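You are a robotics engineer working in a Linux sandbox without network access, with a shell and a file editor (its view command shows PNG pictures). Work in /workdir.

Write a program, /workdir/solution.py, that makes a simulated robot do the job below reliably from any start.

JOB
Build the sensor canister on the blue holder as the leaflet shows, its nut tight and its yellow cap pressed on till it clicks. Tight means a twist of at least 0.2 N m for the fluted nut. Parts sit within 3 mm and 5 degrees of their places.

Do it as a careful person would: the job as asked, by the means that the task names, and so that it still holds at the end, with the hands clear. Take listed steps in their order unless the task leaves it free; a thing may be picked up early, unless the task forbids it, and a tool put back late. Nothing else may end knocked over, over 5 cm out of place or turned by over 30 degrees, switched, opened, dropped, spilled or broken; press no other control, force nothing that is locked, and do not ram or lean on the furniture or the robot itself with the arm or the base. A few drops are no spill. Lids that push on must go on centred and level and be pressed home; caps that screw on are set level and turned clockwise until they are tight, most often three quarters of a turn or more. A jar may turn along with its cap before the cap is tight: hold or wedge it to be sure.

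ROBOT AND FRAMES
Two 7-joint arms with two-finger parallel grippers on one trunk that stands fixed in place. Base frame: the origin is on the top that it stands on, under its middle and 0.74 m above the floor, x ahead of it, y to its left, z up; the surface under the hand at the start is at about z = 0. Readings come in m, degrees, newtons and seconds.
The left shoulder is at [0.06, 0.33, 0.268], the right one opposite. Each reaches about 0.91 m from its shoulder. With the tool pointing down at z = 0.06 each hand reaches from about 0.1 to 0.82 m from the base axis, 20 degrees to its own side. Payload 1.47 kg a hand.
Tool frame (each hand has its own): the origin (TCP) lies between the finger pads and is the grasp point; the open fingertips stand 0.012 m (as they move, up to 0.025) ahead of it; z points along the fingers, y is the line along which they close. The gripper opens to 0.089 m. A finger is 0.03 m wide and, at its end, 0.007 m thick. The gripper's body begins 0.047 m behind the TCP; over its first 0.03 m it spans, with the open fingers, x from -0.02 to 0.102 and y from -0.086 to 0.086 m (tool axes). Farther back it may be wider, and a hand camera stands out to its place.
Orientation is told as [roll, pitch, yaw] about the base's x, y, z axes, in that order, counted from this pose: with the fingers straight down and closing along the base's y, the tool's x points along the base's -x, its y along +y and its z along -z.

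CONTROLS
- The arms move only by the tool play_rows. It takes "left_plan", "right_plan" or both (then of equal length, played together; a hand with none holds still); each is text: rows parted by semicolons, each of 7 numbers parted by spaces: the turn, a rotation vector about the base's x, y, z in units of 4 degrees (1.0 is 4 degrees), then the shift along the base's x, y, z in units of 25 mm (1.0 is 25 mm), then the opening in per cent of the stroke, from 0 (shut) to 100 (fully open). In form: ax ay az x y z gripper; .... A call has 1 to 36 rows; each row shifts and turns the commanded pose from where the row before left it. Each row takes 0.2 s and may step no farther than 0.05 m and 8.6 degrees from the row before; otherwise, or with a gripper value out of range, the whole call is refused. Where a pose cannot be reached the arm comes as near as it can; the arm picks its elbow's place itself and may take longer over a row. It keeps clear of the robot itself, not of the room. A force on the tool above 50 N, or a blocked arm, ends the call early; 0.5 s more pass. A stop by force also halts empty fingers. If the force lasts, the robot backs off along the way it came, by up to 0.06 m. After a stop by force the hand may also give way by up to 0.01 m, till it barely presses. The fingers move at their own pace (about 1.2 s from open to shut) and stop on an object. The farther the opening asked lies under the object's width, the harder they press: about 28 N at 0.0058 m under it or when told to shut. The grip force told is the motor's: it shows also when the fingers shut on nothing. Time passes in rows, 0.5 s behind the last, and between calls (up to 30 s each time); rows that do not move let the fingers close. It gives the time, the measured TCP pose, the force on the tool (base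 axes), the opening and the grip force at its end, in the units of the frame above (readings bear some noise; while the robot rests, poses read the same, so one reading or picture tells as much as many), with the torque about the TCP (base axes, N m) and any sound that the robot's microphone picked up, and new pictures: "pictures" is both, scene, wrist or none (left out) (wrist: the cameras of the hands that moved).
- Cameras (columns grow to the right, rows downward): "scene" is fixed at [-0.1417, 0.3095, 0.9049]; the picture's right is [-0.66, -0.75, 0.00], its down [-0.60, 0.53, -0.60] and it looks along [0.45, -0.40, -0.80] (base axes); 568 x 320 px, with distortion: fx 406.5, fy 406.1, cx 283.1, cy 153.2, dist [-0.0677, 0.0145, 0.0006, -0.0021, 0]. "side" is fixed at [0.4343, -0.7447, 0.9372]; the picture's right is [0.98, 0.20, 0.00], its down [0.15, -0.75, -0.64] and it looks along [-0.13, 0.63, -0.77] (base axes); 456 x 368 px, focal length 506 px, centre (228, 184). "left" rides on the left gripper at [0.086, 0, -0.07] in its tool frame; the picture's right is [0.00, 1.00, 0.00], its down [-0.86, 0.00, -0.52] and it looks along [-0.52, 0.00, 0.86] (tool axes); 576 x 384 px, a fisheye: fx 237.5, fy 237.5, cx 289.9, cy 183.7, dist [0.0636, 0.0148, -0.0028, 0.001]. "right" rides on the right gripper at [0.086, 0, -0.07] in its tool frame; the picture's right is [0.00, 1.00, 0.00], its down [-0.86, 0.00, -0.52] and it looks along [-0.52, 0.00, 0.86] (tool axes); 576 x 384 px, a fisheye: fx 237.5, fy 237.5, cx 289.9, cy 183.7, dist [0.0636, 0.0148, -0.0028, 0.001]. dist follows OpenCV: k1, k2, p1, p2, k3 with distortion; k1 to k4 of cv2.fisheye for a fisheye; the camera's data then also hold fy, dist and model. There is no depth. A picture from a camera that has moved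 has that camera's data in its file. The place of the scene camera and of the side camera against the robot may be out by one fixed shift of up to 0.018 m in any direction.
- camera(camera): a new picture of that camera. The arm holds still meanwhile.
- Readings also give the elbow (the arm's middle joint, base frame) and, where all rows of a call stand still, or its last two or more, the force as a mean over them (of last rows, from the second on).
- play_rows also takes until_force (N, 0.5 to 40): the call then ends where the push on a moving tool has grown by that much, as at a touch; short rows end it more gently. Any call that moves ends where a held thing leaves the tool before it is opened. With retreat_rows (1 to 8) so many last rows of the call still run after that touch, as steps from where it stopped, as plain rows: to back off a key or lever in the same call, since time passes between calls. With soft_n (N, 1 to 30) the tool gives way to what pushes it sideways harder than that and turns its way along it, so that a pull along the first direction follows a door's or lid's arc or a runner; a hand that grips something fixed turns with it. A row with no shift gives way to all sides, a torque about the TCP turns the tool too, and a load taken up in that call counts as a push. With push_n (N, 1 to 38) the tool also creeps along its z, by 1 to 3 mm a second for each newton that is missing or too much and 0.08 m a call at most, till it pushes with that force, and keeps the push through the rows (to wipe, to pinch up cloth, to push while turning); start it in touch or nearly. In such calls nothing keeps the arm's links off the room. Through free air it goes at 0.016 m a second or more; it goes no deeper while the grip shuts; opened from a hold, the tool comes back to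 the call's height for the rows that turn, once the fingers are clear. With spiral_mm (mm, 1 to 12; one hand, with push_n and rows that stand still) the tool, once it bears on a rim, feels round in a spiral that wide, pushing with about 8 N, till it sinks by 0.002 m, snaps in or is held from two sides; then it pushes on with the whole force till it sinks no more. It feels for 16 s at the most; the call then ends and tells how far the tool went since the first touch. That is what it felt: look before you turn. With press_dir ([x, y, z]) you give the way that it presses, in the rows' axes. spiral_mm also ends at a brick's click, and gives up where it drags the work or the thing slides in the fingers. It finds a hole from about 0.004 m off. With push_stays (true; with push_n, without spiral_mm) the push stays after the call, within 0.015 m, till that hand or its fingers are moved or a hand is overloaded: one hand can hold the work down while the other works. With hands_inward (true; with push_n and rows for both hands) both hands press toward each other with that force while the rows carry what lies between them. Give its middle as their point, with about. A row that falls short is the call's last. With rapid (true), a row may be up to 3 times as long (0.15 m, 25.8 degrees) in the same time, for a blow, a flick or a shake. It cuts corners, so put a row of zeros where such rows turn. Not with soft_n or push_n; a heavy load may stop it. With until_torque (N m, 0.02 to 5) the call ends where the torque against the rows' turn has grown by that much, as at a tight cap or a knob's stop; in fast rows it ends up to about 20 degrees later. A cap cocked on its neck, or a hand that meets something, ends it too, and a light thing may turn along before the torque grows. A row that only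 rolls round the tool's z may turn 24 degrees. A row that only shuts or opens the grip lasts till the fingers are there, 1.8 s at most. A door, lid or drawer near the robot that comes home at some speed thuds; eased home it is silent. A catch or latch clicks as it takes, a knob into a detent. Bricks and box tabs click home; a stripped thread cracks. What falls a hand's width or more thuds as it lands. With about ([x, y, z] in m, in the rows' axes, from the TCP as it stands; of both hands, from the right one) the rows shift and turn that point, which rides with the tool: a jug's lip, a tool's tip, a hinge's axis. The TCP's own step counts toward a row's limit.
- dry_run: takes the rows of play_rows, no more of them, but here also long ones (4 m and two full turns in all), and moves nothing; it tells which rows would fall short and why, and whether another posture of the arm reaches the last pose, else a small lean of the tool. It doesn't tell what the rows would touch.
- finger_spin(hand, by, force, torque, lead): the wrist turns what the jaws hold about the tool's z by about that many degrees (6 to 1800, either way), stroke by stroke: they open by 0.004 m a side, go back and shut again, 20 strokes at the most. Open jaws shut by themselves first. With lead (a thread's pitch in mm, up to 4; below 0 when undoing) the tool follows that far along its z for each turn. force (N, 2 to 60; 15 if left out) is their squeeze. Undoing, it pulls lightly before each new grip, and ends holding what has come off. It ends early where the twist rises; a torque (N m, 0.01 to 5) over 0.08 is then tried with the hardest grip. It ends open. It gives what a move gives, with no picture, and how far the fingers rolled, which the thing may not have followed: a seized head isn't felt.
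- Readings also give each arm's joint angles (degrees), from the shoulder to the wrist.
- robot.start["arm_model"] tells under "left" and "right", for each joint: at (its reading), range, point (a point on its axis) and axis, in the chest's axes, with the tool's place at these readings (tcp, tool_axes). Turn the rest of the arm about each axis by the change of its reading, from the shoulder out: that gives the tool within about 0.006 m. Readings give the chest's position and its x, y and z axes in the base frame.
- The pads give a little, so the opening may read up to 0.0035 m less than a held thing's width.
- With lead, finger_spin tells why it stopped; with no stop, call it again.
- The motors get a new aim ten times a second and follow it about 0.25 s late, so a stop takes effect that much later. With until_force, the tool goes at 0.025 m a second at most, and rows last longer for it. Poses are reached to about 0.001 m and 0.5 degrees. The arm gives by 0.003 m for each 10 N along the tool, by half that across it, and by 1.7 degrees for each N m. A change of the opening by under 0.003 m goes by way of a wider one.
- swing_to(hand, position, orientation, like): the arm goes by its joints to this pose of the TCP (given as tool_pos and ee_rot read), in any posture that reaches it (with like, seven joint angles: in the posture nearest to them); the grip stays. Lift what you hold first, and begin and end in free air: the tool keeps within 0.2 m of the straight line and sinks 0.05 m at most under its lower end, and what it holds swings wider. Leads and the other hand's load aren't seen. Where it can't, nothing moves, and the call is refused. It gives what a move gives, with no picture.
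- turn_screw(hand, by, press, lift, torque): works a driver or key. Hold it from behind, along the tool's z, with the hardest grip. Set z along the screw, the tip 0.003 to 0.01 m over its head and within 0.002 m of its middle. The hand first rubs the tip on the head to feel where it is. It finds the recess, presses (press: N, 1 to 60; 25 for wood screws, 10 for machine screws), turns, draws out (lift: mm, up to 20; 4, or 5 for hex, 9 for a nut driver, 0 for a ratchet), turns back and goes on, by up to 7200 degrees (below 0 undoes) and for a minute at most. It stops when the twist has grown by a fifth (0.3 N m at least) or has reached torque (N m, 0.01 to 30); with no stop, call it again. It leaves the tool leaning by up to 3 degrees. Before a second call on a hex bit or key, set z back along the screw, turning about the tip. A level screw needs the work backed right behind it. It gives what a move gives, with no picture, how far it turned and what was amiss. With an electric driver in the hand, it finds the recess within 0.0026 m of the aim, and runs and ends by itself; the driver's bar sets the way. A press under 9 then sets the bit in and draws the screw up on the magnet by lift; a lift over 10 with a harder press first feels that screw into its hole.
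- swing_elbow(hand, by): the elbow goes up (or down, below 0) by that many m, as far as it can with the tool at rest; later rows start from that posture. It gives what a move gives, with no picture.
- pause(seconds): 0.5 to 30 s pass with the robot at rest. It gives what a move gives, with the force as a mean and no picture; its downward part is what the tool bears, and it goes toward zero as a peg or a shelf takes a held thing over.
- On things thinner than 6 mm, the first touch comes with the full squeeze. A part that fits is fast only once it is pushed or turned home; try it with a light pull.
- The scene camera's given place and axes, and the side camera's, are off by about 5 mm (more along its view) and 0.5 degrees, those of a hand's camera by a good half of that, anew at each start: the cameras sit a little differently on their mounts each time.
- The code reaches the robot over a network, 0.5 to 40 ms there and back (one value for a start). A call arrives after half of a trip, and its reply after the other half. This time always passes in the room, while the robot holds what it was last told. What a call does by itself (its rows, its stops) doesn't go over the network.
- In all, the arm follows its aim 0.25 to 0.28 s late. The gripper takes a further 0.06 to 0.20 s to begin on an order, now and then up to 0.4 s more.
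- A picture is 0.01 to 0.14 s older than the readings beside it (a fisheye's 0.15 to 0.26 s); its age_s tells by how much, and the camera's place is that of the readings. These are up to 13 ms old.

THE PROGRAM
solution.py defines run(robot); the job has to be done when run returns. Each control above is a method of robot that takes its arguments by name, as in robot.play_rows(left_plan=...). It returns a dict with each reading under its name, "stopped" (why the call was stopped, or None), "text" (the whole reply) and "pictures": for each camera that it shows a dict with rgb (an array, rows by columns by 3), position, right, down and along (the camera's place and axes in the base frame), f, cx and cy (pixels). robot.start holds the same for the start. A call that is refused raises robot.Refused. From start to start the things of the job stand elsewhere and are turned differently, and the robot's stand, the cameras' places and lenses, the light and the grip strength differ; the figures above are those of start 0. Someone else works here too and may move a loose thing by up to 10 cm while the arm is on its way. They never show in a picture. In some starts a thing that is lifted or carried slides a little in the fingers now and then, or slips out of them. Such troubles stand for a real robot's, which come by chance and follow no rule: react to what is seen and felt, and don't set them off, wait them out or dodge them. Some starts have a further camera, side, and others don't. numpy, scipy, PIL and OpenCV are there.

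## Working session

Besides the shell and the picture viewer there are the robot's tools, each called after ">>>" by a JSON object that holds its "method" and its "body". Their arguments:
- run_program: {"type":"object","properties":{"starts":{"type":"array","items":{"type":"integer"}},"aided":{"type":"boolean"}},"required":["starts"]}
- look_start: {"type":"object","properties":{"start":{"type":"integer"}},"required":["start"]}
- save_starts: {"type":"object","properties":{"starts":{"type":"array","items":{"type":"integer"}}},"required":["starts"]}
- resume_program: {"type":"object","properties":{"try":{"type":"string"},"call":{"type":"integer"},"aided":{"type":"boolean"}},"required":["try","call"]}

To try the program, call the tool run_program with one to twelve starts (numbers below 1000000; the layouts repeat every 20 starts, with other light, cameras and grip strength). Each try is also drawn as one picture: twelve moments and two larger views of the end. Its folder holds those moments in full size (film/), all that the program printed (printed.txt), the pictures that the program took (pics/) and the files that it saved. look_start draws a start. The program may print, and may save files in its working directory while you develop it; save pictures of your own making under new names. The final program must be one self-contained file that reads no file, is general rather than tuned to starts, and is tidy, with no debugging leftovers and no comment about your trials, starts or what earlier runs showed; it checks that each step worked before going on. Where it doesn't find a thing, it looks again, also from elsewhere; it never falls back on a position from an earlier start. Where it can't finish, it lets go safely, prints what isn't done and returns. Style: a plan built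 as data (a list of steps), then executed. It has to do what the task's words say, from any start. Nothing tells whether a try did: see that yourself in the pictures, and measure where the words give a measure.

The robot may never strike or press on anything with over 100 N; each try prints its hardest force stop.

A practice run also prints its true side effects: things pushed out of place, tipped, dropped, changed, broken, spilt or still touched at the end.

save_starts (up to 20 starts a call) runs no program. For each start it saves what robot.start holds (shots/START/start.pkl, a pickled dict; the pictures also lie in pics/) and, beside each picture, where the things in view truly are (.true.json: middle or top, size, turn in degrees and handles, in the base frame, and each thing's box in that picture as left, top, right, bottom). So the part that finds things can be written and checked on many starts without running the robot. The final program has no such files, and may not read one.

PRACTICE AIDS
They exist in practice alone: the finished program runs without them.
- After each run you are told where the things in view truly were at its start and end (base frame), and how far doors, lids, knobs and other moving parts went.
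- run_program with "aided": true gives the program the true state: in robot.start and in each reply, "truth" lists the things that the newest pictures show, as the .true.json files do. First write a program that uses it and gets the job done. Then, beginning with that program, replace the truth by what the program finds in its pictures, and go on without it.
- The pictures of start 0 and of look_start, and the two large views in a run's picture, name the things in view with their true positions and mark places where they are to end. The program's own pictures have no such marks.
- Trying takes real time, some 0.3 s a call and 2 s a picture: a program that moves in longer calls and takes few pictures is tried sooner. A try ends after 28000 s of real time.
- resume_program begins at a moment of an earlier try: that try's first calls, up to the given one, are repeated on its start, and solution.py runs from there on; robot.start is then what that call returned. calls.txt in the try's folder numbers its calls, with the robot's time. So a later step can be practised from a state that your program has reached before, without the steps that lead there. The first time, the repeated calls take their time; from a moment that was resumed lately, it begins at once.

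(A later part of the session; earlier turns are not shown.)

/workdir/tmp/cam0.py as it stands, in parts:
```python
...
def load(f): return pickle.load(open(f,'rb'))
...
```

```bash
cd /workdir; cat src/c_things.py src/d_find.py
```

```text
# ---------------------------------------------------------------- what things look like

BEVEL = 0.0008
HOLDER_HALF = vec(0.040, 0.045)
HOLDER_TOP = 0.0138


def holder_edges(pose, eye):
    """The holder's outline: top edges on the far sides, bottom edges on the near ones."""
    x, y = HOLDER_HALF
    sides = [((x, -0.033), (x, 0.033), 20), ((0.030, y), (0.016, y), 6), ((-0.016, y), (-0.030, y), 6)]
    local_eye, edges = pose.local(eye), []
    for sign in (1, -1):
        for a, b, count in sides:
            a, b = sign * vec(*a), sign * vec(*b)
            near = (local_eye[:2] - a) @ vec(b[1] - a[1], a[0] - b[0]) > 0
            z = BEVEL if near else HOLDER_TOP
            edges.append(line([*a, z], [*b, z], count, 0.4 if near else 1.0))
    return moved(join(*edges), pose)


def drum_edges(radius, bottom, top, eye, count=36):
    """Outline of an upright cylinder seen from eye, and its near top rim where that stands apart."""
    rim = circle(radius - BEVEL / 4, top, count)
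    sight = eye - rim.points
    facing = (sight * rim.points)[:, :2].sum(1) / radius
    side_pixels = 237 * (top - bottom) * facing / (sight ** 2).sum(1)
    outline = rim.points - np.outer(facing > 0, UP * (top - bottom - BEVEL))
    return join(Edges(outline, rim.tangents, np.where(facing > 0, 0.15 + 0.35 * (side_pixels > 4), 1.0)),
                rim._replace(weights=0.7 * (side_pixels > 4)))


class Kind(namedtuple('Kind', 'name drums hole tint brightness')):
    """A round part: drums (radius, bottom, top) from below, and its colour against the table's."""

    @property
    def radius(self):
        return self.drums[0][0]

    @property
    def height(self):
        return self.drums[-1][2]

    def edges(self, pose, eye):
        local_eye = pose.local(eye)
        edges = [drum_edges(*self.drums[0], local_eye)]
        edges += [circle(radius - BEVEL / 4, top, 24, 0.7) for radius, _, top in self.drums[1:]]
        if self.hole:
            edges.append(circle(self.hole, self.height, 16))
        return moved(join(*edges), pose)

    def face(self):
        """Points on the top face."""
        radius, _, top = self.drums[-1]
        return circle((radius + self.hole) / 2, top, 16).points

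    def has_colour(self, c):
        warm, green = c[..., 0] - c[..., 2], c[..., 1] - (c[..., 0] + c[..., 2]) / 2
        slack = 0.13 + 0.35 * np.hypot(*self.tint)
        low, high = self.brightness
        return ((np.hypot(warm - self.tint[0], 1.6 * (green - self.tint[1])) < slack)
                & (low < c.mean(-1)) & (c.mean(-1) < high))


class Foot(Kind):
    """The foot: a drum with six slots, the first on its x axis, and the rod."""

    def edges(self, pose, eye):
        local_eye, top = pose.local(eye), self.height
        arc = circle(0.030, top, 60)
        slot = join(line([0.0214, -0.009, top], [0.0214, 0.009, top], 5),
                    Edges(*(field[[-3, -1, 1, 3]] for field in arc)),
                    *(line([0.0235, y, top], [0.026, y, top], 2) for y in (-0.0118, 0.0118)))
        slots = [moved(slot, Pose.upright(0, 0, 0, yaw)) for yaw in range(0, 360, 60)]
        return moved(join(drum_edges(*self.drums[0], local_eye), *slots), pose)

    def face(self):
        return circle(0.013, self.height, 16).points


FOOT = Foot('foot', [(0.033, 0.008, 0.028)], 0, (0, 0), (-0.5, 1.0))
DISC = Kind('ballast disc', [(0.018, 0, 0.012)], 0.0045, (1.15, 0.33), (-1.2, 0.5))
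SPACER = Kind('spacer', [(0.012, 0, 0.010)], 0.0045, (0.05, 0), (-0.15, 1.0))
BATTERY = Kind('battery', [(0.018, 0, 0.014)], 0.0045, (-0.8, -0.07), (-1.2, 0.3))
BOARD = Kind('logger board', [(0.019, 0, 0.003), (0.012, 0.003, 0.012)], 0.0045, (-0.1, 0.37), (-1.3, 0))
LID = Kind('lid', [(0.033, 0, 0.010), (0.014, 0.010, 0.023)], 0.0045, (0, 0), (-0.5, 1.0))
NUT = Kind('nut', [(0.0128, 0, 0.016)], 0.0045, (0, 0), (-1.8, -0.3))
CAP = Kind('cap', [(0.009, 0, 0.016)], 0, (0.85, 0.28), (-0.6, 0.5))

ROD_RADIUS, ROD_LENGTH = 0.004, 0.157
STAVE_LENGTH, STAVE_WIDTH, STAVE_THICKNESS = 0.100, 0.021, 0.007
STAVE_SECTION = vec((-3.5, -10.4), (1.5, -10.4), (3.3, 0), (1.5, 10.4), (-3.5, 10.4)) * MM
RACK_PLACES = grid([-0.03, 0.03], [-0.055, 0, 0.055], [0.004]).reshape(-1, 3)
RACK_BOX = vec((-0.052, -0.082, 0), (0.052, 0.082, 0.022))
LEAFLET_WIDTH, LEAFLET_SLOPE = 0.42, vec(0.1855, 0, 0.265)


def stave_edges(pose, eye):
    """Outline of a stave above the rack's base; its origin is at its lower end, its pads face its x."""
    corners = np.c_[STAVE_SECTION, np.full(len(STAVE_SECTION), STAVE_LENGTH)]
    following = np.roll(corners, -1, 0)
    facing = np.cross(pose.local(eye) - corners, following - corners)[:, 2] > 0
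    edges = []
    for a, b, seen, seen_before in zip(corners, following, facing, np.roll(facing, 1)):
        edges.append(line(0.8 * a + 0.2 * b, 0.2 * a + 0.8 * b, 2 + int(np.linalg.norm(b - a) / 0.007), 0.3 if seen else 1))
        if seen != seen_before:
            edges.append(line(a - UP * 0.075, a - UP * 0.005, 10))
    return moved(join(*edges), pose)


def rack_edges(pose, eye):
    return join(*(stave_edges(pose @ Pose.upright(*place, 180), eye) for place in RACK_PLACES))


def leaflet_edges(pose, eye):
    """The sheet's outline; its origin is the middle of its lower edge and it leans along its x."""
    side = vec(0, LEAFLET_WIDTH / 2, 0)
    return moved(join(line(-0.95 * side, 0.95 * side, 30),
                      *(line(s * side, s * side + LEAFLET_SLOPE, 20) for s in (1, -1))), pose)


def finger_edges(tool, eye):
    """Outline of the fully open fingers, as the hand's own camera sees it."""
    strokes = [((12, 45.05, 12.2), (-11, 45.6, 12.2), 10), ((-15, 44.7, 7), (-15, 44.7, -21), 12),
               ((15, 48, 10.1), (15, 51, 10.1), 5), ((15, 52.05, 8), (15, 52.05, 1), 5)]
    return moved(join(*(line(vec(*a) * (MM, s * MM, MM), vec(*b) * (MM, s * MM, MM), count)
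                        for a, b, count in strokes for s in (1, -1))), tool)


def is_holder_blue(c):
    return (c[..., 2] - c[..., 0] > 0.15) & (c[..., 2] - c[..., 1] < 0.35) & (c[..., 0] < -0.15)


def is_stave_red(c):
    return (c[..., 0] - c[..., 1] > 0.35) & (c[..., 1] - c[..., 2] < 0.25)


# ---------------------------------------------------------------- finding things

def work_area(step, z=0.0):
    return grid(np.arange(-0.05, 0.8, step), np.arange(-0.8, 0.55, step), [z])[:, :, 0]


def colour_votes(views, points, test):
    """Share of the views in which the colour at each point passes the test."""
    seen = np.array([v.shows(points) for v in views])
    passed = np.array([test(v.colours(points)) for v in views])
    return (passed & seen).sum(0) / (seen.sum(0) + 0.5)


def sight_fingers(views):
    """Shifts one camera's mount until the open fingers appear where they are."""
    views, lens = [v.unmasked() for v in views], views[0].lens
    for reach, step in ((9, 1.0), (1, 0.25)):
        steps = np.arange(-reach, reach + step / 2, step)
        errors = grid(steps, steps, steps).reshape(-1, 3)
        score = sum(edge_support(v, finger_edges(v.tool, None), -errors * MM @ (v.tool @ CAMERA_MOUNT).R.T, 0.3)[0]
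                    for v in views[:2])
        lens.correct(lens.error + np.r_[errors[score.argmax()], 0, 0, 0])


def calibrate(views, landmarks):
    """Fits the cameras' mounts to the open fingers and to landmarks (edge model, pose). Returns their poses."""
    lenses = list(dict.fromkeys(v.lens for v in views))
    spread = np.r_[np.tile([5, 5, 5, 0.5, 0.5, 0.5], len(lenses)), np.tile([20, 20, 5], len(landmarks))]
    x = np.concatenate([lens.error for lens in lenses] + [np.zeros(3 * len(landmarks))])

    def poses_of(y):
        for k, lens in enumerate(lenses):
            lens.correct(y[6 * k:6 * k + 6])
        return [Pose(pose.p + vec(dx, dy, 0) * MM, about_z(yaw) @ pose.R)
                for (_, pose), (dx, dy, yaw) in zip(landmarks, y[6 * len(lenses):].reshape(-1, 3))]

    for reach in (3, 1.5, 1.5):
        poses, sightings = poses_of(x), []
        for view in views:
            shapes = [model(pose, view.camera.p) for (model, _), pose in zip(landmarks, poses)]
            fingers = finger_edges(view.tool, None)
            found = zip(nearest_edges(view, join(*shapes), reach), nearest_edges(view.unmasked(), fingers, reach))
            sightings.append((view, [pose.local(e.points) for pose, e in zip(poses, shapes)], fingers.points,
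                              *map(np.concatenate, found)))

        def misses(y):
            at, parts = poses_of(y), [y / spread]
            for view, local_points, finger_points, uv, normals, weights in sightings:
                points = np.concatenate([pose.world(p) for pose, p in zip(at, local_points)] + [finger_points])
                parts.append(((view.project(points) - uv) * normals).sum(1) * weights)
            return np.concatenate(parts)

        x = least_squares(misses, x, loss='soft_l1', f_scale=0.3, x_scale=spread, max_nfev=8).x
    return poses_of(x)


def coloured_patch(views, test, z, width):
    """Middle of the square of this width on the level z that shows most of a colour, and that share."""
    points = work_area(0.005, z)
    votes = ndimage.uniform_filter(colour_votes(views, points, test) ** 2, int(width / 0.005))
    return points[votes >= 0.9 * votes.max()].mean(0), votes.max()


def best_pose(views, model, x, y, yaws, reach, step, z=0.0):
    pose, _ = max((best_shift(views, model, Pose.upright(x, y, z, yaw), reach, step) for yaw in yaws),
                  key=lambda trial: trial[1])
    return fit_upright(views, model, pose, turns=True)


def find_holder(views):
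    """The holder's pose, its x pointing away from the robot, or None."""
    middle, share = coloured_patch(views, is_holder_blue, HOLDER_TOP, 0.065)
    near = best_views(views, middle, 3)
    if share < 0.2 or not near:
        return None
    pose = best_pose(near, holder_edges, *middle[:2], range(-72, 108, 6), 0.016, 0.002)
    return pose if match(near, holder_edges, pose)[0] > 0.35 else None


def find_rack(views, holder):
    """The pose of the rack with its six staves, or None."""
    middle, _ = coloured_patch(views, is_stave_red, 0.09, 0.15)
    near = best_views(views, middle, 4)
    if not near:
        return None
    pose = best_pose(near, rack_edges, *middle[:2], (holder.yaw, holder.yaw + 90), 0.045, 0.003)
    return pose if match(near, rack_edges, pose)[0] > 0.25 else None


def find_leaflet(views, holder):
    """The pose of the leaflet that stands behind the holder, or None."""
    def lower_edge(pose, eye):
        return moved(line([0, -0.15, 0], [0, 0.15, 0], 30), pose)

    def slide(model, pose, axis, distances):
        shifts = np.outer(distances, pose.R[:, axis])
        scores = match(views, model, pose, shifts)
        return pose.shifted(shifts[scores.argmax()]), scores.max()

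    pose, _ = max((slide(lower_edge, holder @ Pose.upright(0, 0, 0, yaw), 0, np.arange(0.07, 0.3, 0.0015))
                   for yaw in np.arange(-15, 15.1, 0.75)), key=lambda trial: trial[1])
    pose, _ = slide(leaflet_edges, pose, 1, np.arange(-0.25, 0.25, 0.0015))
    pose = fit_upright(views, leaflet_edges, pose, turns=True)
    return pose if match(views, leaflet_edges, pose)[0] > 0.3 else None


def bare_table(view):
    """Mask of the pixels that show the empty table."""
    image = np.log(cv2.GaussianBlur(view.image, (0, 0), 1.0))
    slope = np.hypot(cv2.Sobel(image, -1, 1, 0), cv2.Sobel(image, -1, 0, 1)).max(-1) / 8
    tint = cv2.blur(np.ptp(cv2.blur(image, (3, 3)), axis=-1), (3, 3))
    regions, count = ndimage.label(ndimage.binary_erosion((slope < 0.03) & (tint < 0.08) & (view.open > 0)))
    sizes = np.bincount(regions.ravel())
    sizes[0] = 0
    return ndimage.binary_dilation(regions == sizes.argmax()).astype(np.uint8)


def clutter_heights(views, cells, levels):
    """How high things may stand on each cell: up to the first level that a sight of the bare table crosses."""
    masks = [bare_table(v) for v in views]
    heights, hidden = np.zeros(len(cells)), np.arange(len(cells))
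    for level, above in zip(levels, levels[1:]):
        points = cells[hidden] + UP * level
        hidden = hidden[sum(sample(mask, v.project(points), cv2.INTER_NEAREST) for v, mask in zip(views, masks)) == 0]
        heights[hidden] = above
    return heights


def top_view(views, low, high, z, step=0.0015):
    """The views' colours on the level z between two corners, the sharpest view counting most."""
    shape = np.ceil((high - low) / step / 8).astype(int) * 8
    coarse = grid(*(low[k] + (np.arange(0, shape[k], 8) + 3.5) * step for k in (0, 1)), [z])[:, :, 0]
    total, weight = np.zeros((*shape, 3), np.float32), np.full((*shape, 1), 1e-9, np.float32)
    for view in views:
        sight = view.camera.p - coarse
        sharpness = np.maximum(sight[..., 2], 0) / np.linalg.norm(sight, axis=-1) ** 3
        uv, w = (cv2.resize(a.astype(np.float32), tuple(shape[::-1])) for a in (view.project(coarse), sharpness ** 4))
        w = (w * sample(cv2.erode(view.open, None).astype(np.float32), uv))[..., None]
        total += w * sample(view.image, uv)
        weight += w
    return np.log(total / weight + 1e-3)


def round_spots(views, kind, low, high, count, step=0.0015):
    """Places whose top view shows a rim of the kind's size around its colour, best first."""
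    image = top_view(views, low, high, kind.drums[0][2], step)
    gradient = cv2.Sobel(image, -1, 0, 1) / 8 + 1j * cv2.Sobel(image, -1, 1, 0) / 8
    direction = (gradient ** 2).sum(-1) / ((np.abs(gradient) ** 2).sum(-1) + 0.002)
    radius = kind.radius / step
    z = grid(*[np.arange(-int(radius) - 3, int(radius) + 4)] * 2) @ [1, 1j]
    band = np.exp(-0.5 * (np.abs(z) - radius) ** 2)
    rim = band / band.sum() * unit(z[..., None].view(float)).view(complex)[..., 0] ** 2
    score = sum(cv2.filter2D(np.float32(part(direction)), -1, np.float32(part(rim))) for part in (np.real, np.imag))
    inside = np.float32((np.abs(z) < radius) & (np.abs(z) >= kind.hole / step))
    score *= np.sqrt(cv2.filter2D(np.float32(kind.has_colour(image)), -1, inside / inside.sum()).clip(0))
    cells = np.argwhere((score == ndimage.maximum_filter(score, 11)) & (score > 0.15))
    cells = cells[np.argsort(-score[tuple(cells.T)])[:count]]
    return [Pose.upright(*(low + cell * step)) for cell in cells]


def best_views(views, point, count):
    """Those views that show the point from near and from above."""
    def coarseness(view):
        sight = view.camera.p - point
        return np.linalg.norm(sight) ** 3 / max(sight[2], 1e-3)
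    return sorted((v for v in views if v.shows(point)), key=coarseness)[:count]


def likeness(views, kind, pose):
    """How well (up to 1) the pictures agree with a part of this kind at this pose."""
    face = pose.world(kind.face())
    return match(views, kind.edges, pose)[0] * min(1.0, 1.5 * colour_votes(views, face, kind.has_colour).mean())


def find_round(views, kind, low=vec(-0.03, -0.75), high=vec(0.75, 0.5), count=5):
    """Candidates (likeness, pose) for parts of this kind standing on the table, best first."""
    found = []
    for pose in round_spots(views, kind, low, high, count):
        near = best_views(views, pose.p + UP * kind.height, 4)
        if near:
            yaws = range(0, 60, 5) if kind is FOOT else [0]
            pose = best_pose(near, kind.edges, *pose.p[:2], yaws, 0.003, 0.001)
            found.append((likeness(near, kind, pose), pose))
    return sorted(found, key=lambda candidate: -candidate[0])
```

```bash
cd /workdir; cat tmp/dev.py tmp/lib0.py tmp/kin.py tmp/exp.py; cat solution.py | tail -80
```

```text
import sys,glob,pickle,os,time
for _f in sorted(glob.glob('/workdir/src/*.py')): exec(compile(open(_f).read(),_f,'exec'))
np.set_printoptions(precision=2,suppress=True,linewidth=200)
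def tool_of(l,h): return Pose(np.array(l[h+'_tool_pos']),Rotation.from_euler('xyz',l[h+'_ee_rot'],degrees=True).as_matrix()@FINGERS_DOWN)
RUNS={int(d.split('start')[-1]):d for d in sorted(glob.glob('/workdir/runs/01[23]_start*'))}
NAMES='R1 L1 L2 R2 R3 RN0 RN1 RN2 LN0 LN1 LN2'.split()
def load_survey(n,mode='tool'):
    s=pickle.load(open(f'/workdir/shots/{n}/start.pkl','rb'))
    lens={h:Lens(s['pictures'][h]) for h in ('left','right')}
    V={}
    for k in NAMES:
        p,l=pickle.load(open(f'{RUNS[n]}/{k}.pkl','rb')); h='right' if k[0]=='R' else 'left'
        t=tool_of(l,h)
        if mode=='cam': t=Pose(p['position'],Rotation.from_matrix(np.array([p[k] for k in ('right','down','along')]).T).as_matrix())@CAMERA_MOUNT.inverse()
        V[k]=View(lens[h],p['rgb'],t,l[h+'_finger_gap']); V[k].rgb=p['rgb']
    T,H,a=pickle.load(open(f'{RUNS[n]}/truth.pkl','rb'))
    return V,lens,T,Pose.upright(H[0],H[1],0,np.degrees(a))
def show(ims,cols=None,f='/workdir/tmp/v.png'):
    ims=[i if i.dtype==np.uint8 else np.clip(i*255,0,255).astype(np.uint8) for i in ims]
    ims=[i if i.ndim==3 else np.dstack([i]*3) for i in ims]; cols=cols or len(ims)
    H=max(i.shape[0] for i in ims); W=max(i.shape[1] for i in ims)
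    ims=[cv2.copyMakeBorder(np.ascontiguousarray(i),0,H-i.shape[0],0,W-i.shape[1],0) for i in ims]
    while len(ims)%cols: ims.append(ims[0]*0)
    cv2.imwrite(f,np.vstack([np.hstack(ims[i:i+cols]) for i in range(0,len(ims),cols)])[...,::-1])
def crop(v,X,pts=None,half=40,scale=4,label='',gamma=1):
    c=v.project(np.array(X,float)).round().astype(int)
    M=np.array([[scale,0,(half-c[0])*scale],[0,scale,(half-c[1])*scale]],float)
    im=cv2.warpAffine(v.rgb,M,(int(2*half*scale),int(2*half*scale)),flags=cv2.INTER_CUBIC)
    if gamma!=1: im=(255*(im/255.)**(1/gamma)).astype(np.uint8)
    if pts is not None:
        if isinstance(pts,Edges): pts=pts.points[pts.weights>0]
        for u in (v.project(pts)-c+half)*scale: cv2.circle(im,(int(round(u[0])),int(round(u[1]))),1 if scale>5 else 0,(255,0,255),-1)
    cv2.putText(im,label,(3,12),0,0.4,(255,255,0)); return im
KINDS={'canister foot':FOOT,'ballast disc':DISC,'nylon spacer':SPACER,'ring battery':BATTERY,'logger board':BOARD,'canister lid':LID,'fluted nut':NUT,'marker cap':CAP}
def load_cal(n,f='cal0'):
    V,lens,T,H=load_survey(n); C=pickle.load(open(f'/workdir/tmp/{f}.pkl','rb'))[n]
    for h in lens: lens[h].correct(C[h])
    return V,lens,T,H
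def marks(T,H,foot=False):
    return [(holder_edges,H)]+[(KINDS[t['name']].edges,Pose.upright(*t['centre'][:2])) for t in T if t['name'] in KINDS and (foot or 'foot' not in t['name'])]
X4={'left':[3.01,-2.16,1.22,-0.39,0.24,0.06],'right':[-2.38,-1.38,5.94,0.17,0.21,0.07]}
def load_view(f,h,lens=None,err=None):
    p,l=pickle.load(open(f,'rb'))
    if lens is None: lens=Lens(p); lens.correct(X4[h] if err is None else err)
    v=View(lens,p['rgb'],tool_of(l,h),l[h+'_finger_gap']); v.rgb=p['rgb']; v.l=l; return v
FAR=NAMES[:5]
import numpy as np, cv2, pickle, json
from scipy.spatial.transform import Rotation as Rot
R0=np.diag([-1.,1,-1])
def rpy2R(r): return Rot.from_euler('xyz',r,degrees=True).as_matrix()@R0
def R2rpy(R): return Rot.from_matrix(R@R0).as_euler('xyz',degrees=True)
class Bot:
    def __init__(s,robot):
        s.r=robot; s.last=dict(robot.start); s.g={'left':100,'right':100}; s.n=0
        s.cmd={h:s.pose(h) for h in ('left','right')}
    def pose(s,h): return np.array(s.last[h+'_tool_pos']), rpy2R(s.last[h+'_ee_rot'])
    def upd(s,r):
        s.last.update(r); return r
    def show(s,h,tag=''):
        l=s.last
        print(tag,'t',l['t'],l[h+'_tool_pos'],l[h+'_ee_rot'],'F',l[h+'_force'],'T',l[h+'_torque'],'gap',l[h+'_finger_gap'],l[h+'_finger_force'],l[h+'_joint angles'],l['stopped'])
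    def move(s,h,p=None,R=None,g=None,step=0.04,ast=8,hold=0,**kw):
        p0,Rr=s.cmd[h]
        if p is None:p=p0
        if R is None:R=Rr
        if g is not None:s.g[h]=g
        rv=Rot.from_matrix(R@Rr.T).as_rotvec(degrees=True); d=np.array(p)-p0
        n=max(1,int(np.ceil(max(np.linalg.norm(d)/step,np.linalg.norm(rv)/ast))))
        row=' '.join('%.5f'%v for v in [*(rv/n/4),*(d/n/0.025),s.g[h]])
        rows=[row]*n+['0 0 0 0 0 0 %.2f'%s.g[h]]*hold
        for i in range(0,len(rows),36):
            r=s.upd(s.r.play_rows(**{h+'_plan':';'.join(rows[i:i+36])},**kw))
        s.cmd[h]=s.pose(h) if r['stopped'] else (np.array(p,float),R)
        return r
    def pic(s,c,name=None):
        r=s.r.camera(camera=c); p=r['pictures'][c]
        if name: pickle.dump((p,{k:v for k,v in s.last.items() if k not in('pictures',)}),open(name+'.pkl','wb'))
        return p
class Kin:
    def __init__(s, m, chest):
        s.at=np.radians(m['at']); s.lim=np.radians(m['range']); s.pt=np.array(m['point'])+chest
        s.ax=np.array(m['axis']); s.ax/=np.linalg.norm(s.ax,axis=1)[:,None]
        s.tcp=np.array(m['tcp'])+chest; s.R=Rot.from_matrix(np.array(m['tool_axes']).T).as_matrix()
    def fk(s,q):
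        R=np.eye(3); t=np.zeros(3); P=[];A=[]
        for i in range(7):
            P.append(R@s.pt[i]+t); A.append(R@s.ax[i])
            Ri=cv2.Rodrigues(s.ax[i]*(q[i]-s.at[i]))[0]
            t=t+R@(s.pt[i]-Ri@s.pt[i]); R=R@Ri
        return R@s.tcp+t,R@s.R,np.array(P),np.array(A)
    def ik(s,p,R,q0,free=(0,1,3,4,5,6)):
        q=np.array(q0,float); free=list(free)
        for _ in range(100):
            t,Rr,P,A=s.fk(q)
            e=np.r_[p-t,0.3*cv2.Rodrigues(R@Rr.T)[0].ravel()]
            if np.linalg.norm(e)<1e-5: break
            J=np.vstack([np.cross(A,t-P).T,0.3*A.T])[:,free]
            d=J.T@np.linalg.solve(J@J.T+1e-4*np.eye(6),e)
            q[free]+=d*min(1,0.4/np.abs(d).max())
        q[6]=(q[6]+np.pi)%(2*np.pi)-np.pi
        return q,np.linalg.norm(e)
    def natural(s,p,R):
        d=p-s.pt[0]; az=np.arctan2(d[1],d[0])*s.ax[0][2]
        return s.ik(p,R,[az,0,0,1.9,0,1.2,0])
def run(robot):
    import time
    t0=time.time()
    b=Bot3(robot); T={}
    def note(r):
        for t in r.get('truth',[]): T[(t['name'],tuple(t['centre']))]=t
    note(robot.start)
    st=[t for t in T.values() if 'stave' in t['name']]
    a=np.radians(st[0]['yaw']+90); c=np.mean([t['centre'] for t in st],0)
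    H=np.array([c[0],c[1],0])+Rz(np.degrees(a))@[-0.065,0.205,0]
    base={'left':np.array([0.06,0.33]),'right':np.array([0.06,-0.33])}
    def shot(h,name):
        r=robot.camera(camera=h); note(r); b.upd(r)
        pickle.dump((r['pictures'][h],{k:v for k,v in b.last.items() if k not in('pictures',)}),open(name+'.pkl','wb'))
    def over(h,name,x,y,z,tilt,dyaw=0):
        d=np.array([x,y])-base[h]; R=ori(np.degrees(np.arctan2(d[1],d[0]))+180+dyaw,tilt)
        if b.swing(h,np.array([x,y,z])-R@CAM,R): shot(h,name)
    def near(h,name,dyaw,tilt,z,ang,side):
        d=H[:2]-base[h]; R=ori(np.degrees(np.arctan2(d[1],d[0]))+180+dyaw,tilt)
        aa=np.radians(31.2+ang); v=R@np.array([-np.sin(aa),np.tan(np.radians(side)),np.cos(aa)])
        zc=z+(R@CAM)[2]; p=H-v*zc/-v[2]-R@CAM
        if b.swing(h,p,R): shot(h,name)
    over('right','R1',0.47,-0.46,0.43,20)
    over('left','L1',0.33,-0.03,0.43,20)
    for i,v in enumerate([(0,10,0.2,-15,0),(90,0,0.2,-25,20),(-90,0,0.2,-5,-20)]): near('left','LN%d'%i,*v)
    over('left','L2',0.36,0.2,0.43,10)
    over('right','R2',0.47,-0.22,0.43,25)
    over('right','R3',0.26,-0.07,0.43,10)
    for i,v in enumerate([(0,10,0.2,-15,0),(90,0,0.2,-25,20),(-90,0,0.2,-5,-20)]): near('right','RN%d'%i,*v)
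    pickle.dump((list(T.values()),H,a),open('truth.pkl','wb'))
    print('wall',t0,time.time()-t0)
        return q,np.linalg.norm(e)
    def natural(s,p,R):
        d=p-s.pt[0]; az=np.arctan2(d[1],d[0])*s.ax[0][2]
        return s.ik(p,R,[az,0,0,1.9,0,1.2,0])
CAM=np.array([0.086,0,-0.07])
def Rz(a): return Rot.from_euler('z',a,degrees=True).as_matrix()
def ori(yaw,tilt=0): return Rz(yaw)@rpy2R([0,tilt,0])
class Bot2(Bot):
    def __init__(s,robot):
        super().__init__(robot)
        s.K={h:Kin(robot.start['arm_model'][h],np.array([0,0,0.268])) for h in ('left','right')}
    def swing(s,h,p,R):
        q,e=s.K[h].natural(np.array(p),R)
        try:
            r=s.upd(s.r.swing_to(hand=h,position=[float(v) for v in p],orientation=[float(v) for v in R2rpy(R)],like=[float(v) for v in np.degrees(q)]))
        except s.r.Refused as ex:
            print('refused',ex); return False
        s.cmd[h]=(np.array(p),R); return True
    def view(s,h,name,tgt,yaw,tilt,dist,ang,side=0):
        R=ori(yaw,tilt)
        a=np.radians(31.2+ang)
        d=R@np.array([-np.sin(a),np.tan(np.radians(side)),np.cos(a)]); d/=np.linalg.norm(d)
        p=np.array(tgt)-d*dist-R@CAM
        if s.swing(h,p,R):
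            s.move(h,hold=1); s.pic(h,name)
    def err(s,h,tag=''):
        p,R=s.pose(h); l=s.last
        print(tag,'t',l['t'],'err',((p-s.cmd[h][0])*1000).round(1),Rot.from_matrix(R@s.cmd[h][1].T).as_rotvec(degrees=True).round(1),'p',l[h+'_tool_pos'],'F',l.get(h+'_mean force'),l[h+'_force'],'T',l[h+'_torque'],'gap',l[h+'_finger_gap'],l[h+'_finger_force'],l['stopped'],[x for x in l['text'].split('\n') if not x.startswith(('left_','right_','chest','t:','left joints','right joints'))])
def tipz(gap): return 0.025-(0.059-np.sqrt(0.059**2-((gap-0.015)/2)**2))
class Bot3(Bot2):
    def find(s,name,h=None):
        return [t for t in s.T if t['name']==name]
    def down(s,h,z,force=5,step=0.001,tag='down',**kw):
        p=s.cmd[h][0].copy(); p[2]=z
        p0,R=s.cmd[h]; d=p-p0; n=max(1,int(np.ceil(np.linalg.norm(d)/step)))
        row=' '.join('%.5f'%v for v in [0,0,0,*(d/n/0.025),s.g[h]])
        for i in range(0,n,36):
            r=s.upd(s.r.play_rows(**{h+'_plan':';'.join([row]*min(36,n-i))},until_force=force,**kw))
            if r['stopped']: break
        s.cmd[h]=(p,R); s.err(h,tag)
        if r['stopped']: s.cmd[h]=s.pose(h)
        return r['stopped']
    def pick(s,h,xy,yaw,width,ztip=0.002):
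        s.swing(h,[*xy,0.2],ori(yaw)); s.move(h,g=(width+0.014)/0.089*100,hold=4)
        s.move(h,[*xy,0.05],step=0.02)
        s.down(h,ztip+tipz(width),tag='pick')
        s.move(h,g=0); s.err(h,'grip')
        s.move(h,[*xy,0.1],step=0.02,hold=3); s.err(h,'lift')
        s.move(h,[*xy,0.22],step=0.02)
def run(robot):
    import time
    t0=time.time()
    b=Bot3(robot); T={}
    def note(r):
        for t in r.get('truth',[]): T[(t['name'],tuple(t['centre']))]=t
    note(robot.start)
    st=[t for t in T.values() if 'stave' in t['name']]
    a=np.radians(st[0]['yaw']+90); c=np.mean([t['centre'] for t in st],0)
    H=np.array([c[0],c[1],0])+Rz(np.degrees(a))@[-0.065,0.205,0]
    base={'left':np.array([0.06,0.33]),'right':np.array([0.06,-0.33])}
    def shot(h,name):
        r=robot.camera(camera=h); note(r); b.upd(r)
        pickle.dump((r['pictures'][h],{k:v for k,v in b.last.items() if k not in('pictures',)}),open(name+'.pkl','wb'))
    def over(h,name,x,y,z,tilt,dyaw=0):
        d=np.array([x,y])-base[h]; R=ori(np.degrees(np.arctan2(d[1],d[0]))+180+dyaw,tilt)
        if b.swing(h,np.array([x,y,z])-R@CAM,R): shot(h,name)
    def near(h,name,dyaw,tilt,z,ang,side):
        d=H[:2]-base[h]; R=ori(np.degrees(np.arctan2(d[1],d[0]))+180+dyaw,tilt)
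        aa=np.radians(31.2+ang); v=R@np.array([-np.sin(aa),np.tan(np.radians(side)),np.cos(aa)])
        zc=z+(R@CAM)[2]; p=H-v*zc/-v[2]-R@CAM
        if b.swing(h,p,R): shot(h,name)
    over('right','R1',0.47,-0.46,0.43,20)
    over('left','L1',0.33,-0.03,0.43,20)
    for i,v in enumerate([(0,10,0.2,-15,0),(90,0,0.2,-25,20),(-90,0,0.2,-5,-20)]): near('left','LN%d'%i,*v)
    over('left','L2',0.36,0.2,0.43,10)
    over('right','R2',0.47,-0.22,0.43,25)
    over('right','R3',0.26,-0.07,0.43,10)
    for i,v in enumerate([(0,10,0.2,-15,0),(90,0,0.2,-25,20),(-90,0,0.2,-5,-20)]): near('right','RN%d'%i,*v)
    pickle.dump((list(T.values()),H,a),open('truth.pkl','wb'))
    print('wall',t0,time.time()-t0)
```

View /workdir/start0/pics/000_side.png

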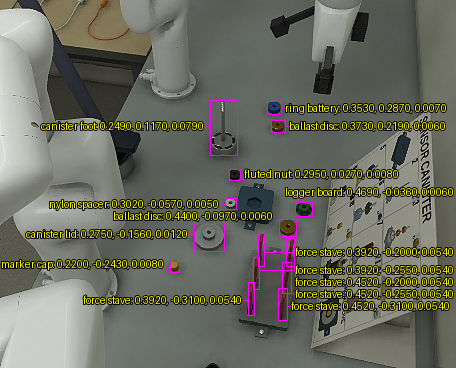

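```bash
cd /workdir; cat tmp/lay.py; python -c "
import pickle,json
s=pickle.load(open('shots/0/start.pkl','rb'))
print(s.keys())
print(json.dumps(s['arm_model'])[:2500])
print(s['text'][:1500])
"; ls runs; ls runs/008_start4 | head -50; cat runs/008_start4/calls.txt | tail -12 | cut -c1-250
```

```text
import json,glob,pickle,numpy as np
for n in range(20):
    s=pickle.load(open(f'shots/{n}/start.pkl','rb'))
    T={}
    for f in glob.glob(f'shots/{n}/pics/*.true.json'):
        for t in json.load(open(f))['things']:
            T[(t['name'],tuple(t['centre']))]=t
    st=[k[1] for k in T if 'stave' in k[0]]
    print(n,'L',np.round(s['left_tool_pos'],2),s['left_ee_rot'],'R',np.round(s['right_tool_pos'],2),'rack',np.mean(st,0).round(3)[:2],'scene',np.round(s['pictures']['scene']['position'],2),'side' in s['pictures'])
    print('    ',' '.join('%s(%d,%d)'%(k[0].split()[-1],k[1][0]*1000,k[1][1]*1000) for k in sorted(T) if 'stave' not in k[0]))
print(s.keys()); print(s['text']); print(json.dumps(s['arm_model'])[:2500])
dict_keys(['stopped', 'text', 't', 'left_tool_pos', 'left_ee_rot', 'left_force', 'left_torque', 'left_finger_gap', 'left_finger_force', 'left_joint angles', 'left_elbow', 'right_tool_pos', 'right_ee_rot', 'right_force', 'right_torque', 'right_finger_gap', 'right_finger_force', 'right_joint angles', 'right_elbow', 'chest position', 'chest axes', 'pictures', 'arm_model'])
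{"left": {"at": [27.7, 4.22, 9.23, 93.74, -0.68, 82.09, -143.0], "range": [[-175.0, 175.0], [-116.0, 118.0], [-175.0, 175.0], [-3.0, 181.0], [-175.0, 175.0], [-95.0, 178.0], [-175.0, 175.0]], "point": [[0.06, 0.33, 0.0], [0.06, 0.33, 0.0], [0.0791, 0.32, 0.2922], [0.1209, 0.2885, 0.2884], [0.4009, 0.0786, 0.3181], [0.4009, 0.0786, 0.3181], [0.4616, 0.0329, 0.2211]], "axis": [[0.0, 0.0, -1.0], [0.4649, 0.8854, 0.0], [-0.0652, 0.0342, -0.9973], [0.6005, 0.7995, -0.0118], [-0.791, 0.5962, 0.1376], [0.6019, 0.7986, -0.0001], [0.0001, 0.0, 1.0]], "slides": [false, false, false, false, false, false, false], "tcp": [0.4616, 0.0329, 0.0713], "tool_axes": [[-1.0, 0.0, 0.0001], [0.0, 1.0, 0.0], [-0.0001, 0.0, -1.0]]}, "right": {"at": [-68.62, -14.36, 9.69, 127.48, 2.61, 66.7, 119.74], "range": [[-175.0, 175.0], [-116.0, 118.0], [-175.0, 175.0], [-3.0, 181.0], [-175.0, 175.0], [-95.0, 178.0], [-175.0, 175.0]], "point": [[0.06, -0.33, 0.0], [0.06, -0.33, 0.0], [0.0335, -0.2624, 0.2839], [0.06, -0.3058, 0.2967], [0.2343, -0.6038, 0.2323], [0.2343, -0.6038, 0.2323], [0.272, -0.6698, 0.1353]], "axis": [[0.0, 0.0, 1.0], [0.9312, 0.3645, 0.0], [-0.0904, 0.2309, 0.9688], [0.8585, 0.5112, -0.0417], [0.4556, -0.7975, -0.3956], [0.8683, 0.496, 0.0], [0.0, 0.0, -1.0]], "slides": [false, false, false, false, false, false, false], "tcp": [0.272, -0.6698, -0.0145], "tool_axes": [[-1.0, 0.0, 0.0], [0.0, 1.0, 0.0], [0.0, 0.0, -1.0]]}}
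t: 0.0
left_tool_pos: [0.4618, 0.0328, 0.3393]
left_ee_rot: [0.0, 0.0, 0.0]
left_force: [-0.1, -0.3, 0.6]
left_torque: [0.01, 0.0, -0.01]
left_finger_gap: 0.0889
left_finger_force: 0.0
left_joint angles: [27.7, 4.2, 9.2, 93.7, -0.7, 82.1, -143.0]
left_elbow: [0.1187, 0.2882, 0.555]
right_tool_pos: [0.2723, -0.6698, 0.2534]
right_ee_rot: [0.0, 0.0, 0.0]
right_force: [-0.3, -0.6, 0.1]
right_torque: [-0.04, 0.01, -0.01]
right_finger_gap: 0.0887
right_finger_force: 0.0
right_joint angles: [-68.6, -14.4, 9.7, 127.5, 2.6, 66.7, 119.7]
right_elbow: [0.0614, -0.3024, 0.5644]
chest position: [0.0001, 0.0001, 0.2681]
chest axes: [[1.0, 0.0, 0.0], [0.0, 1.0, 0.0], [0.0, 0.0, 1.0]]
002_start1
003_start2
004_start2
005_start4
006_start4
007_start4
008_start4
009_start4
010_start4
011_start4
012_start0
012_start18
012_start3
012_start8
013_start1
013_start10
013_start11
013_start12
013_start13
013_start14
013_start2
013_start4
013_start5
013_start6
013_start7
013_start9
after0.pkl
after1.pkl
after2.pkl
after3.pkl
after4.pkl
after5.pkl
calls.txt
film
film.png
over0.pkl
over1.pkl
over2.pkl
over3.pkl
over4.pkl
over5.pkl
pics
pre0.pkl
pre1.pkl
pre2.pkl
pre3.pkl
pre4.pkl
pre5.pkl
printed.txt
rackA.pkl
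rackB.pkl
rackC.pkl
solution.py
top.pkl
219 531.0 s play_rows
220 533.3 s play_rows
221 533.3 s camera
222 541.1 s play_rows
223 543.9 s play_rows
224 545.2 s play_rows
225 547.5 s play_rows
226 547.6 s camera
227 548.9 s play_rows
228 552.2 s swing_to
229 553.2 s play_rows
230 553.2 s camera
```

```bash
cd /workdir; sed -n '/^def run/,$p' runs/008_start4/solution.py; echo ------; sed -n '/^def run/,$p' runs/007_start4/solution.py; echo -----;  sed -n '/^def run/,$p' runs/009_start4/solution.py; echo ----; sed -n '/^def run/,$p' runs/011_start4/solution.py; cut -c1-260 runs/008_start4/printed.txt | head -24
```

```text
def run(robot):
    print(list(robot.start))
    b=Bot3(robot); h='right'
    H=np.array([0.357,-0.05,0])
    TH=30; th=np.radians(TH)
    # stave top centre in tool frame: corner (15,25.2) is 14 deep and 4.6 to the camera side
    up=np.array([-np.sin(th),0,-np.cos(th)]); side=np.array([np.cos(th),0,-np.sin(th)])
    G=np.array([0.015,0,0.0252])+up*0.014-side*0.0046
    print(G)
    S=[(0.392,-0.2),(0.392,-0.255),(0.392,-0.31),(0.452,-0.2),(0.452,-0.255),(0.452,-0.31)]
    b.move(h,g=22,hold=5)
    b.view(h,'rackA',[0.422,-0.255,0.08],90,0,0.15,-15)
    b.view(h,'rackB',[0.422,-0.255,0.08],-90,0,0.15,-15)
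    b.view(h,'rackC',[0.422,-0.255,0.06],-30,-20,0.19,-5)
    for k,(xy,phi,opt) in enumerate(zip(S,(0,60,120,180,240,300),(-1,-1,-1,1,1,1))):
        R=ori(90*opt,-TH); print((R@up).round(2))
        p=np.array([*xy,0.104])-R@G
        b.swing(h,p+[0,0,0.08],R); b.move(h,p+[0,0,0.025],g=20,step=0.01,hold=1); b.pic(h,'pre%d'%k); b.down(h,p[2],4,tag='pick')
        b.move(h,g=0); b.err(h,'grip'); b.move(h,p+[0,0,0.03],step=0.004); b.move(h,p+[0,0,0.175],step=0.02)
        R=ori(phi-90*opt,-TH); a=np.radians(phi)
        p=H+0.0255*np.array([np.cos(a),np.sin(a),0])+[0,0,0.134]-R@G
        b.swing(h,p+[0,0,0.14],R); b.move(h,p+[0,0,0.02],step=0.01); b.move(h,p+[0,0,0.005],step=0.002,hold=1); b.err(h,'over'); b.pic(h,'over%d'%k)
        print([t for t in b.last['truth'] if 'stave' in t['name'] and t['centre'][1]>-0.1])
        b.down(h,p[2]-0.03,4,0.0005); print('top z',b.pose(h)[0][2]+(R@G)[2])
        b.move(h,g=13,hold=2); b.err(h,'release')
        b.move(h,p+[0,0,0.02],step=0.004); b.pic(h,'after%d'%k); b.move(h,p+[0,0,0.09],step=0.02)
    print([t for t in b.last['truth'] if 'stave' in t['name'] and t['centre'][1]>-0.1])
    b.view(h,'top',H+[0,0,0.12],90,0,0.14,-25)
------
def run(robot):
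    b=Bot3(robot); h='left'; b.T=robot.start['truth']
    H=[0.357,-0.05]
    b.swing('right',[0.35,-0.45,0.3],ori(0))
    for g in (100,75,45,8):
        b.swing(h,[0.3,0.2,0.06],ori(-60)); b.move(h,g=g,hold=6); b.move(h,[0.3,0.2,tipz(g*0.00089)+0.006],step=0.01)
        b.down(h,0.005,3,0.0004,'table %d %.4f'%(g,tipz(g*0.00089))); b.move(h,hold=4); b.err(h); b.move(h,[0.3,0.2,0.06])
    F=[0.384,0.285]
    b.move(h,[0.3,0.2,0.22])
    b.swing(h,F+[0.22],ori(-74)); b.move(h,g=30,hold=5)
    b.move(h,F+[0.13],step=0.01,hold=2)
    b.move(h,g=0,hold=2); b.err(h,'grip')
    b.move(h,F+[0.2],step=0.01)
    b.swing(h,H+[0.2],ori(-30)); b.move(h,H+[0.147],step=0.01,hold=2); b.err(h,'over'); b.pic(h,'footover')
    b.down(h,0.125,5,0.0005); b.move(h,hold=3); b.err(h)
    b.move(h,g=30,hold=2); b.move(h,H+[0.22],step=0.01)
    b.view(h,'footin',H+[0.08],-30,0,0.2,-15); print([t for t in b.last['truth'] if 'foot' in t['name']])
    for name,k,yaw,w,zt in (('ballast disc',0,-100,0.036,0.002),('ballast disc',1,-90,0.036,0.002),('nylon spacer',0,-90,0.024,0.002),('ring battery',0,-10,0.036,0.002),('logger board',0,-50,0.022,0.004)):
        t=b.find(name)[k]; print(t)
        b.pick(h,t['centre'][:2],yaw,w,zt)
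        b.swing(h,H+[0.22],ori(-30)); b.move(h,H+[0.192],step=0.005,hold=1); b.err(h,'over'); b.pic(h,name.split()[1]+str(k))
        b.down(h,0.12,5,0.001); 
        b.move(h,g=(w+0.01)/0.089*100,hold=3); b.err(h,'release')
        b.move(h,H+[0.22],step=0.02); b.pic(h); print([t for t in b.last['truth'] if t['name']==name])
    b.swing(h,[0.35,0.4,0.3],ori(0))
-----
def run(robot):
    b=Bot3(robot); h='right'
    H=np.array([0.357,-0.05,0])
    def tr(n): print([t for t in b.last['truth'] if n in t['name']])
    b.swing(h,[0.4,-0.05,0.24],ori(165)); b.move(h,g=48,hold=4)
    b.view(h,'lidA',[0.436,-0.05,0.02],165,0,0.27,-12)
    R=ori(165,-12); G=np.array([0.003,0,0.0245])
    p=np.array([0.436,-0.05,0.0175])-R@G
    b.swing(h,p+[0.0,0,0.2],R); b.move(h,p+[0,0,0.04],step=0.01); b.pic(h,'lidB'); b.down(h,p[2],4)
    b.move(h,g=0); b.err(h,'grip'); b.move(h,p+[0.0,0,0.01],step=0.005); b.move(h,p+[0.015,0,0.03],step=0.005); b.move(h,p+[0.015,0,0.2],step=0.01,hold=3); b.err(h,'lift'); b.pic(h,'lidC')
    b.swing('left',[0.38,0.2,0.25],ori(-90)); b.view('left','lidunder',[0.45,-0.05,0.205],-70,-80,0.2,-10)
    b.swing('left',[0.35,0.4,0.3],ori(0))
    p=H+[0,0,0.0175+0.166]-R@G
    b.move(h,p+[0,0,0.01],step=0.01); b.move(h,p,step=0.003,hold=1); b.err(h,'over')
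    b.down(h,p[2]-0.07,8,0.001); b.move(h,hold=3); b.err(h); b.pic(h,'lidD'); tr('lid')
    b.move(h,g=48,hold=1); b.move(h,p+[0,0,0.04],step=0.01); b.pic(h,'lidE'); tr('lid')
    b.pick(h,[0.342,-0.158],75,0.026,0.002); b.pic(h,'nutA')
    b.swing(h,H+[0,0,0.22],ori(90)); b.move(h,H+[0,0,0.194],step=0.005,hold=1); b.err(h,'over')
    b.down(h,0.15,5,0.0005); b.move(h,hold=3); b.err(h); b.pic(h,'nutB'); tr('nut')
    print(b.last['text'])
----
def run(robot):
    b=Bot3(robot); h='right'; b.g[h]=45
    H=np.array([0.357,-0.05,0])
    def tr(n): print([(t['centre'],t['yaw'],t['foot_top_z']) for t in b.last['truth'] if n in t['name']])
    b.swing(h,H+[0,0,0.23],ori(150)); b.move(h,H+[0,0,0.162],step=0.005); b.move(h,g=0,hold=2); b.err(h,'grip')
    for i in range(1,16):
        b.move(h,R=ori(150-2*i),hold=3); b.err(h,'turn%d'%(2*i))
        if abs(b.last[h+'_torque'][2])>0.42: break
    b.pic(h); tr('nut'); tr('foot')
    b.move(h,g=45,hold=2); b.move(h,H+[0,0,0.23],step=0.01); b.pic(h); tr('nut'); tr('foot')
    b.swing(h,[0.324,-0.342,0.25],ori(180-10)); b.move(h,g=36,hold=3); b.swing(h,[0.324,-0.342,0.25],ori(-10))
    b.pick(h,[0.324,-0.342],-8,0.018,0.004); b.pic(h,'capA')
    b.swing(h,H+[0,0,0.22],ori(90)); b.move(h,H+[0,0,0.196],step=0.005,hold=1); b.err(h,'over')
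    b.down(h,0.15,3,0.0005); b.pic(h,'capB'); tr('cap')
    for i in range(16):
        b.move(h,b.cmd[h][0]-[0,0,0.001],hold=3); b.err(h,'press')
        if b.last[h+'_mean force'][2]>30: break
    b.pic(h); tr('cap'); print(b.last['text'][-200:])
['stopped', 'text', 't', 'left_tool_pos', 'left_ee_rot', 'left_force', 'left_torque', 'left_finger_gap', 'left_finger_force', 'left_joint angles', 'left_elbow', 'right_tool_pos', 'right_ee_rot', 'right_force', 'right_torque', 'right_finger_gap', 'right_finger_
[0.00401628 0.         0.01537564]
[-0.  0.  1.]
pick t 336.9 err [ 0.2 -0.   0.2] [-0.1 -0.1 -0.1] p [0.3922, -0.1958, 0.1195] F [-0.11, -0.08, -0.02] [-0.1, 0.6, 1.2] T [0.0, -0.01, -0.03] gap 0.018 0.1 None []
grip t 338.1 err [ 0.3 -0.   0.1] [-0.1 -0.2 -0.1] p [0.3923, -0.1958, 0.1194] F [0.16, 0.09, -0.07] [0.6, 0.6, 0.4] T [0.01, 0.01, 0.05] gap 0.0073 23.7 None []
over t 351.6 err [-0.3  0.7 -0.6] [-0.1  0.1 -0.2] p [0.3822, -0.0535, 0.1537] F [0.16, 0.09, -0.07] [0.1, -0.4, -0.2] T [0.01, -0.03, 0.01] gap 0.0067 24.0 None []
[{'name': 'force stave', 'centre': [0.382, -0.05, 0.088], 'size': [0.021, 0.007, 0.1], 'yaw': 90.0, 'tilt': 0, 'foot_top_z': [0.038, 0.138]}]
down t 362.0 err [ 0.2  0.  14.4] [-0.1  0.1 -0.2] p [0.3827, -0.0542, 0.1337] F [0.16, 0.09, -0.07] [-0.2, 0.8, 1.1] T [0.05, -0.03, 0.04] gap 0.0067 23.8 stopped in row 11 (right hand): the force on the tool changed by as much as was asked; the commanded pos
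top z 0.11837615982463216
release t 363.3 err [ 0.   0.  -0.1] [0. 0. 0.] p [0.3827, -0.0542, 0.1336] F [0.25, -0.1, 0.08] [-0.3, -0.5, -1.0] T [-0.01, -0.02, 0.01] gap 0.0122 0.0 None []
[-0.  0.  1.]
pick t 378.1 err [ 0.   0.2 -0.3] [ 0.1 -0.  -0.1] p [0.392, -0.2506, 0.119] F [0.25, -0.1, 0.08] [0.3, -0.5, 0.6] T [0.0, 0.01, -0.01] gap 0.0178 0.0 None []
grip t 379.3 err [ 0.   0.2 -0.4] [ 0.1 -0.  -0.1] p [0.392, -0.2506, 0.1189] F [-0.02, -0.19, 0.23] [0.0, 0.5, 0.5] T [0.0, 0.01, -0.01] gap 0.0071 23.4 None []
over t 391.9 err [ 0.  -0.1  0.3] [ 0.  -0.1  0.1] p [0.3734, -0.0301, 0.1546] F [-0.02, -0.19, 0.23] [0.0, 0.9, 0.3] T [-0.02, 0.02, 0.02] gap 0.0069 23.5 None []
[{'name': 'force stave', 'centre': [0.383, -0.051, 0.068], 'size': [0.021, 0.007, 0.1], 'yaw': 90.0, 'tilt': 0, 'foot_top_z': [0.018, 0.118]}, {'name': 'force stave', 'centre': [0.369, -0.028, 0.09], 'size': [0.021, 0.007, 0.1], 'yaw': 150.0, 'tilt': 1, 'foot_
down t 402.7 err [ 0.8  0.1 13.6] [ 0.  -0.1  0.1] p [0.3742, -0.0299, 0.1329] F [-0.02, -0.19, 0.23] [0.1, 0.5, 1.2] T [0.02, 0.02, -0.01] gap 0.0069 24.0 stopped in row 12 (right hand): the force on the tool changed by as much as was asked; the commanded pos
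top z 0.11757615982463214
release t 404.0 err [-0.7 -0.5  0.1] [0. 0. 0.] p [0.3735, -0.0304, 0.133] F [0.01, 0.05, -0.15] [-0.5, 0.3, 0.1] T [-0.02, -0.01, 0.01] gap 0.0122 0.0 None []
[-0.  0.  1.]
pick t 418.3 err [-0.4  0.1 -0.2] [0.1 0.1 0.2] p [0.3916, -0.3057, 0.1191] F [0.01, 0.05, -0.15] [-1.0, 0.5, 0.0] T [0.01, 0.0, 0.05] gap 0.018 0.0 None []
grip t 419.4 err [-0.4  0.1 -0.3] [0.1 0.2 0.1] p [0.3916, -0.3057, 0.119] F [-0.07, -0.21, -0.06] [-0.7, 0.7, 0.6] T [-0.01, -0.02, 0.0] gap 0.0071 24.1 None []
over t 431.5 err [ 0.5 -0.2  0.3] [ 0.3  0.  -0. ] p [0.3484, -0.026, 0.1546] F [-0.07, -0.21, -0.06] [0.2, 0.5, 0.2] T [0.0, -0.02, 0.0] gap 0.0067 24.4 None []
[{'name': 'force stave', 'centre': [0.383, -0.05, 0.068], 'size': [0.021, 0.007, 0.1], 'yaw': 90.0, 'tilt': 0, 'foot_top_z': [0.018, 0.118]}, {'name': 'force stave', 'centre': [0.37, -0.028, 0.068], 'size': [0.021, 0.007, 0.1], 'yaw': 150.0, 'tilt': 0, 'foot_t
down t 442.2 err [-0.2  0.5 13.7] [-0.  -0.1  0. ] p [0.3477, -0.0253, 0.133] F [-0.07, -0.21, -0.06] [-0.5, 0.5, 0.1] T [0.0, 0.04, 0.02] gap 0.0067 23.7 stopped in row 12 (right hand): the force on the tool changed by as much as was asked; the commanded pose
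```

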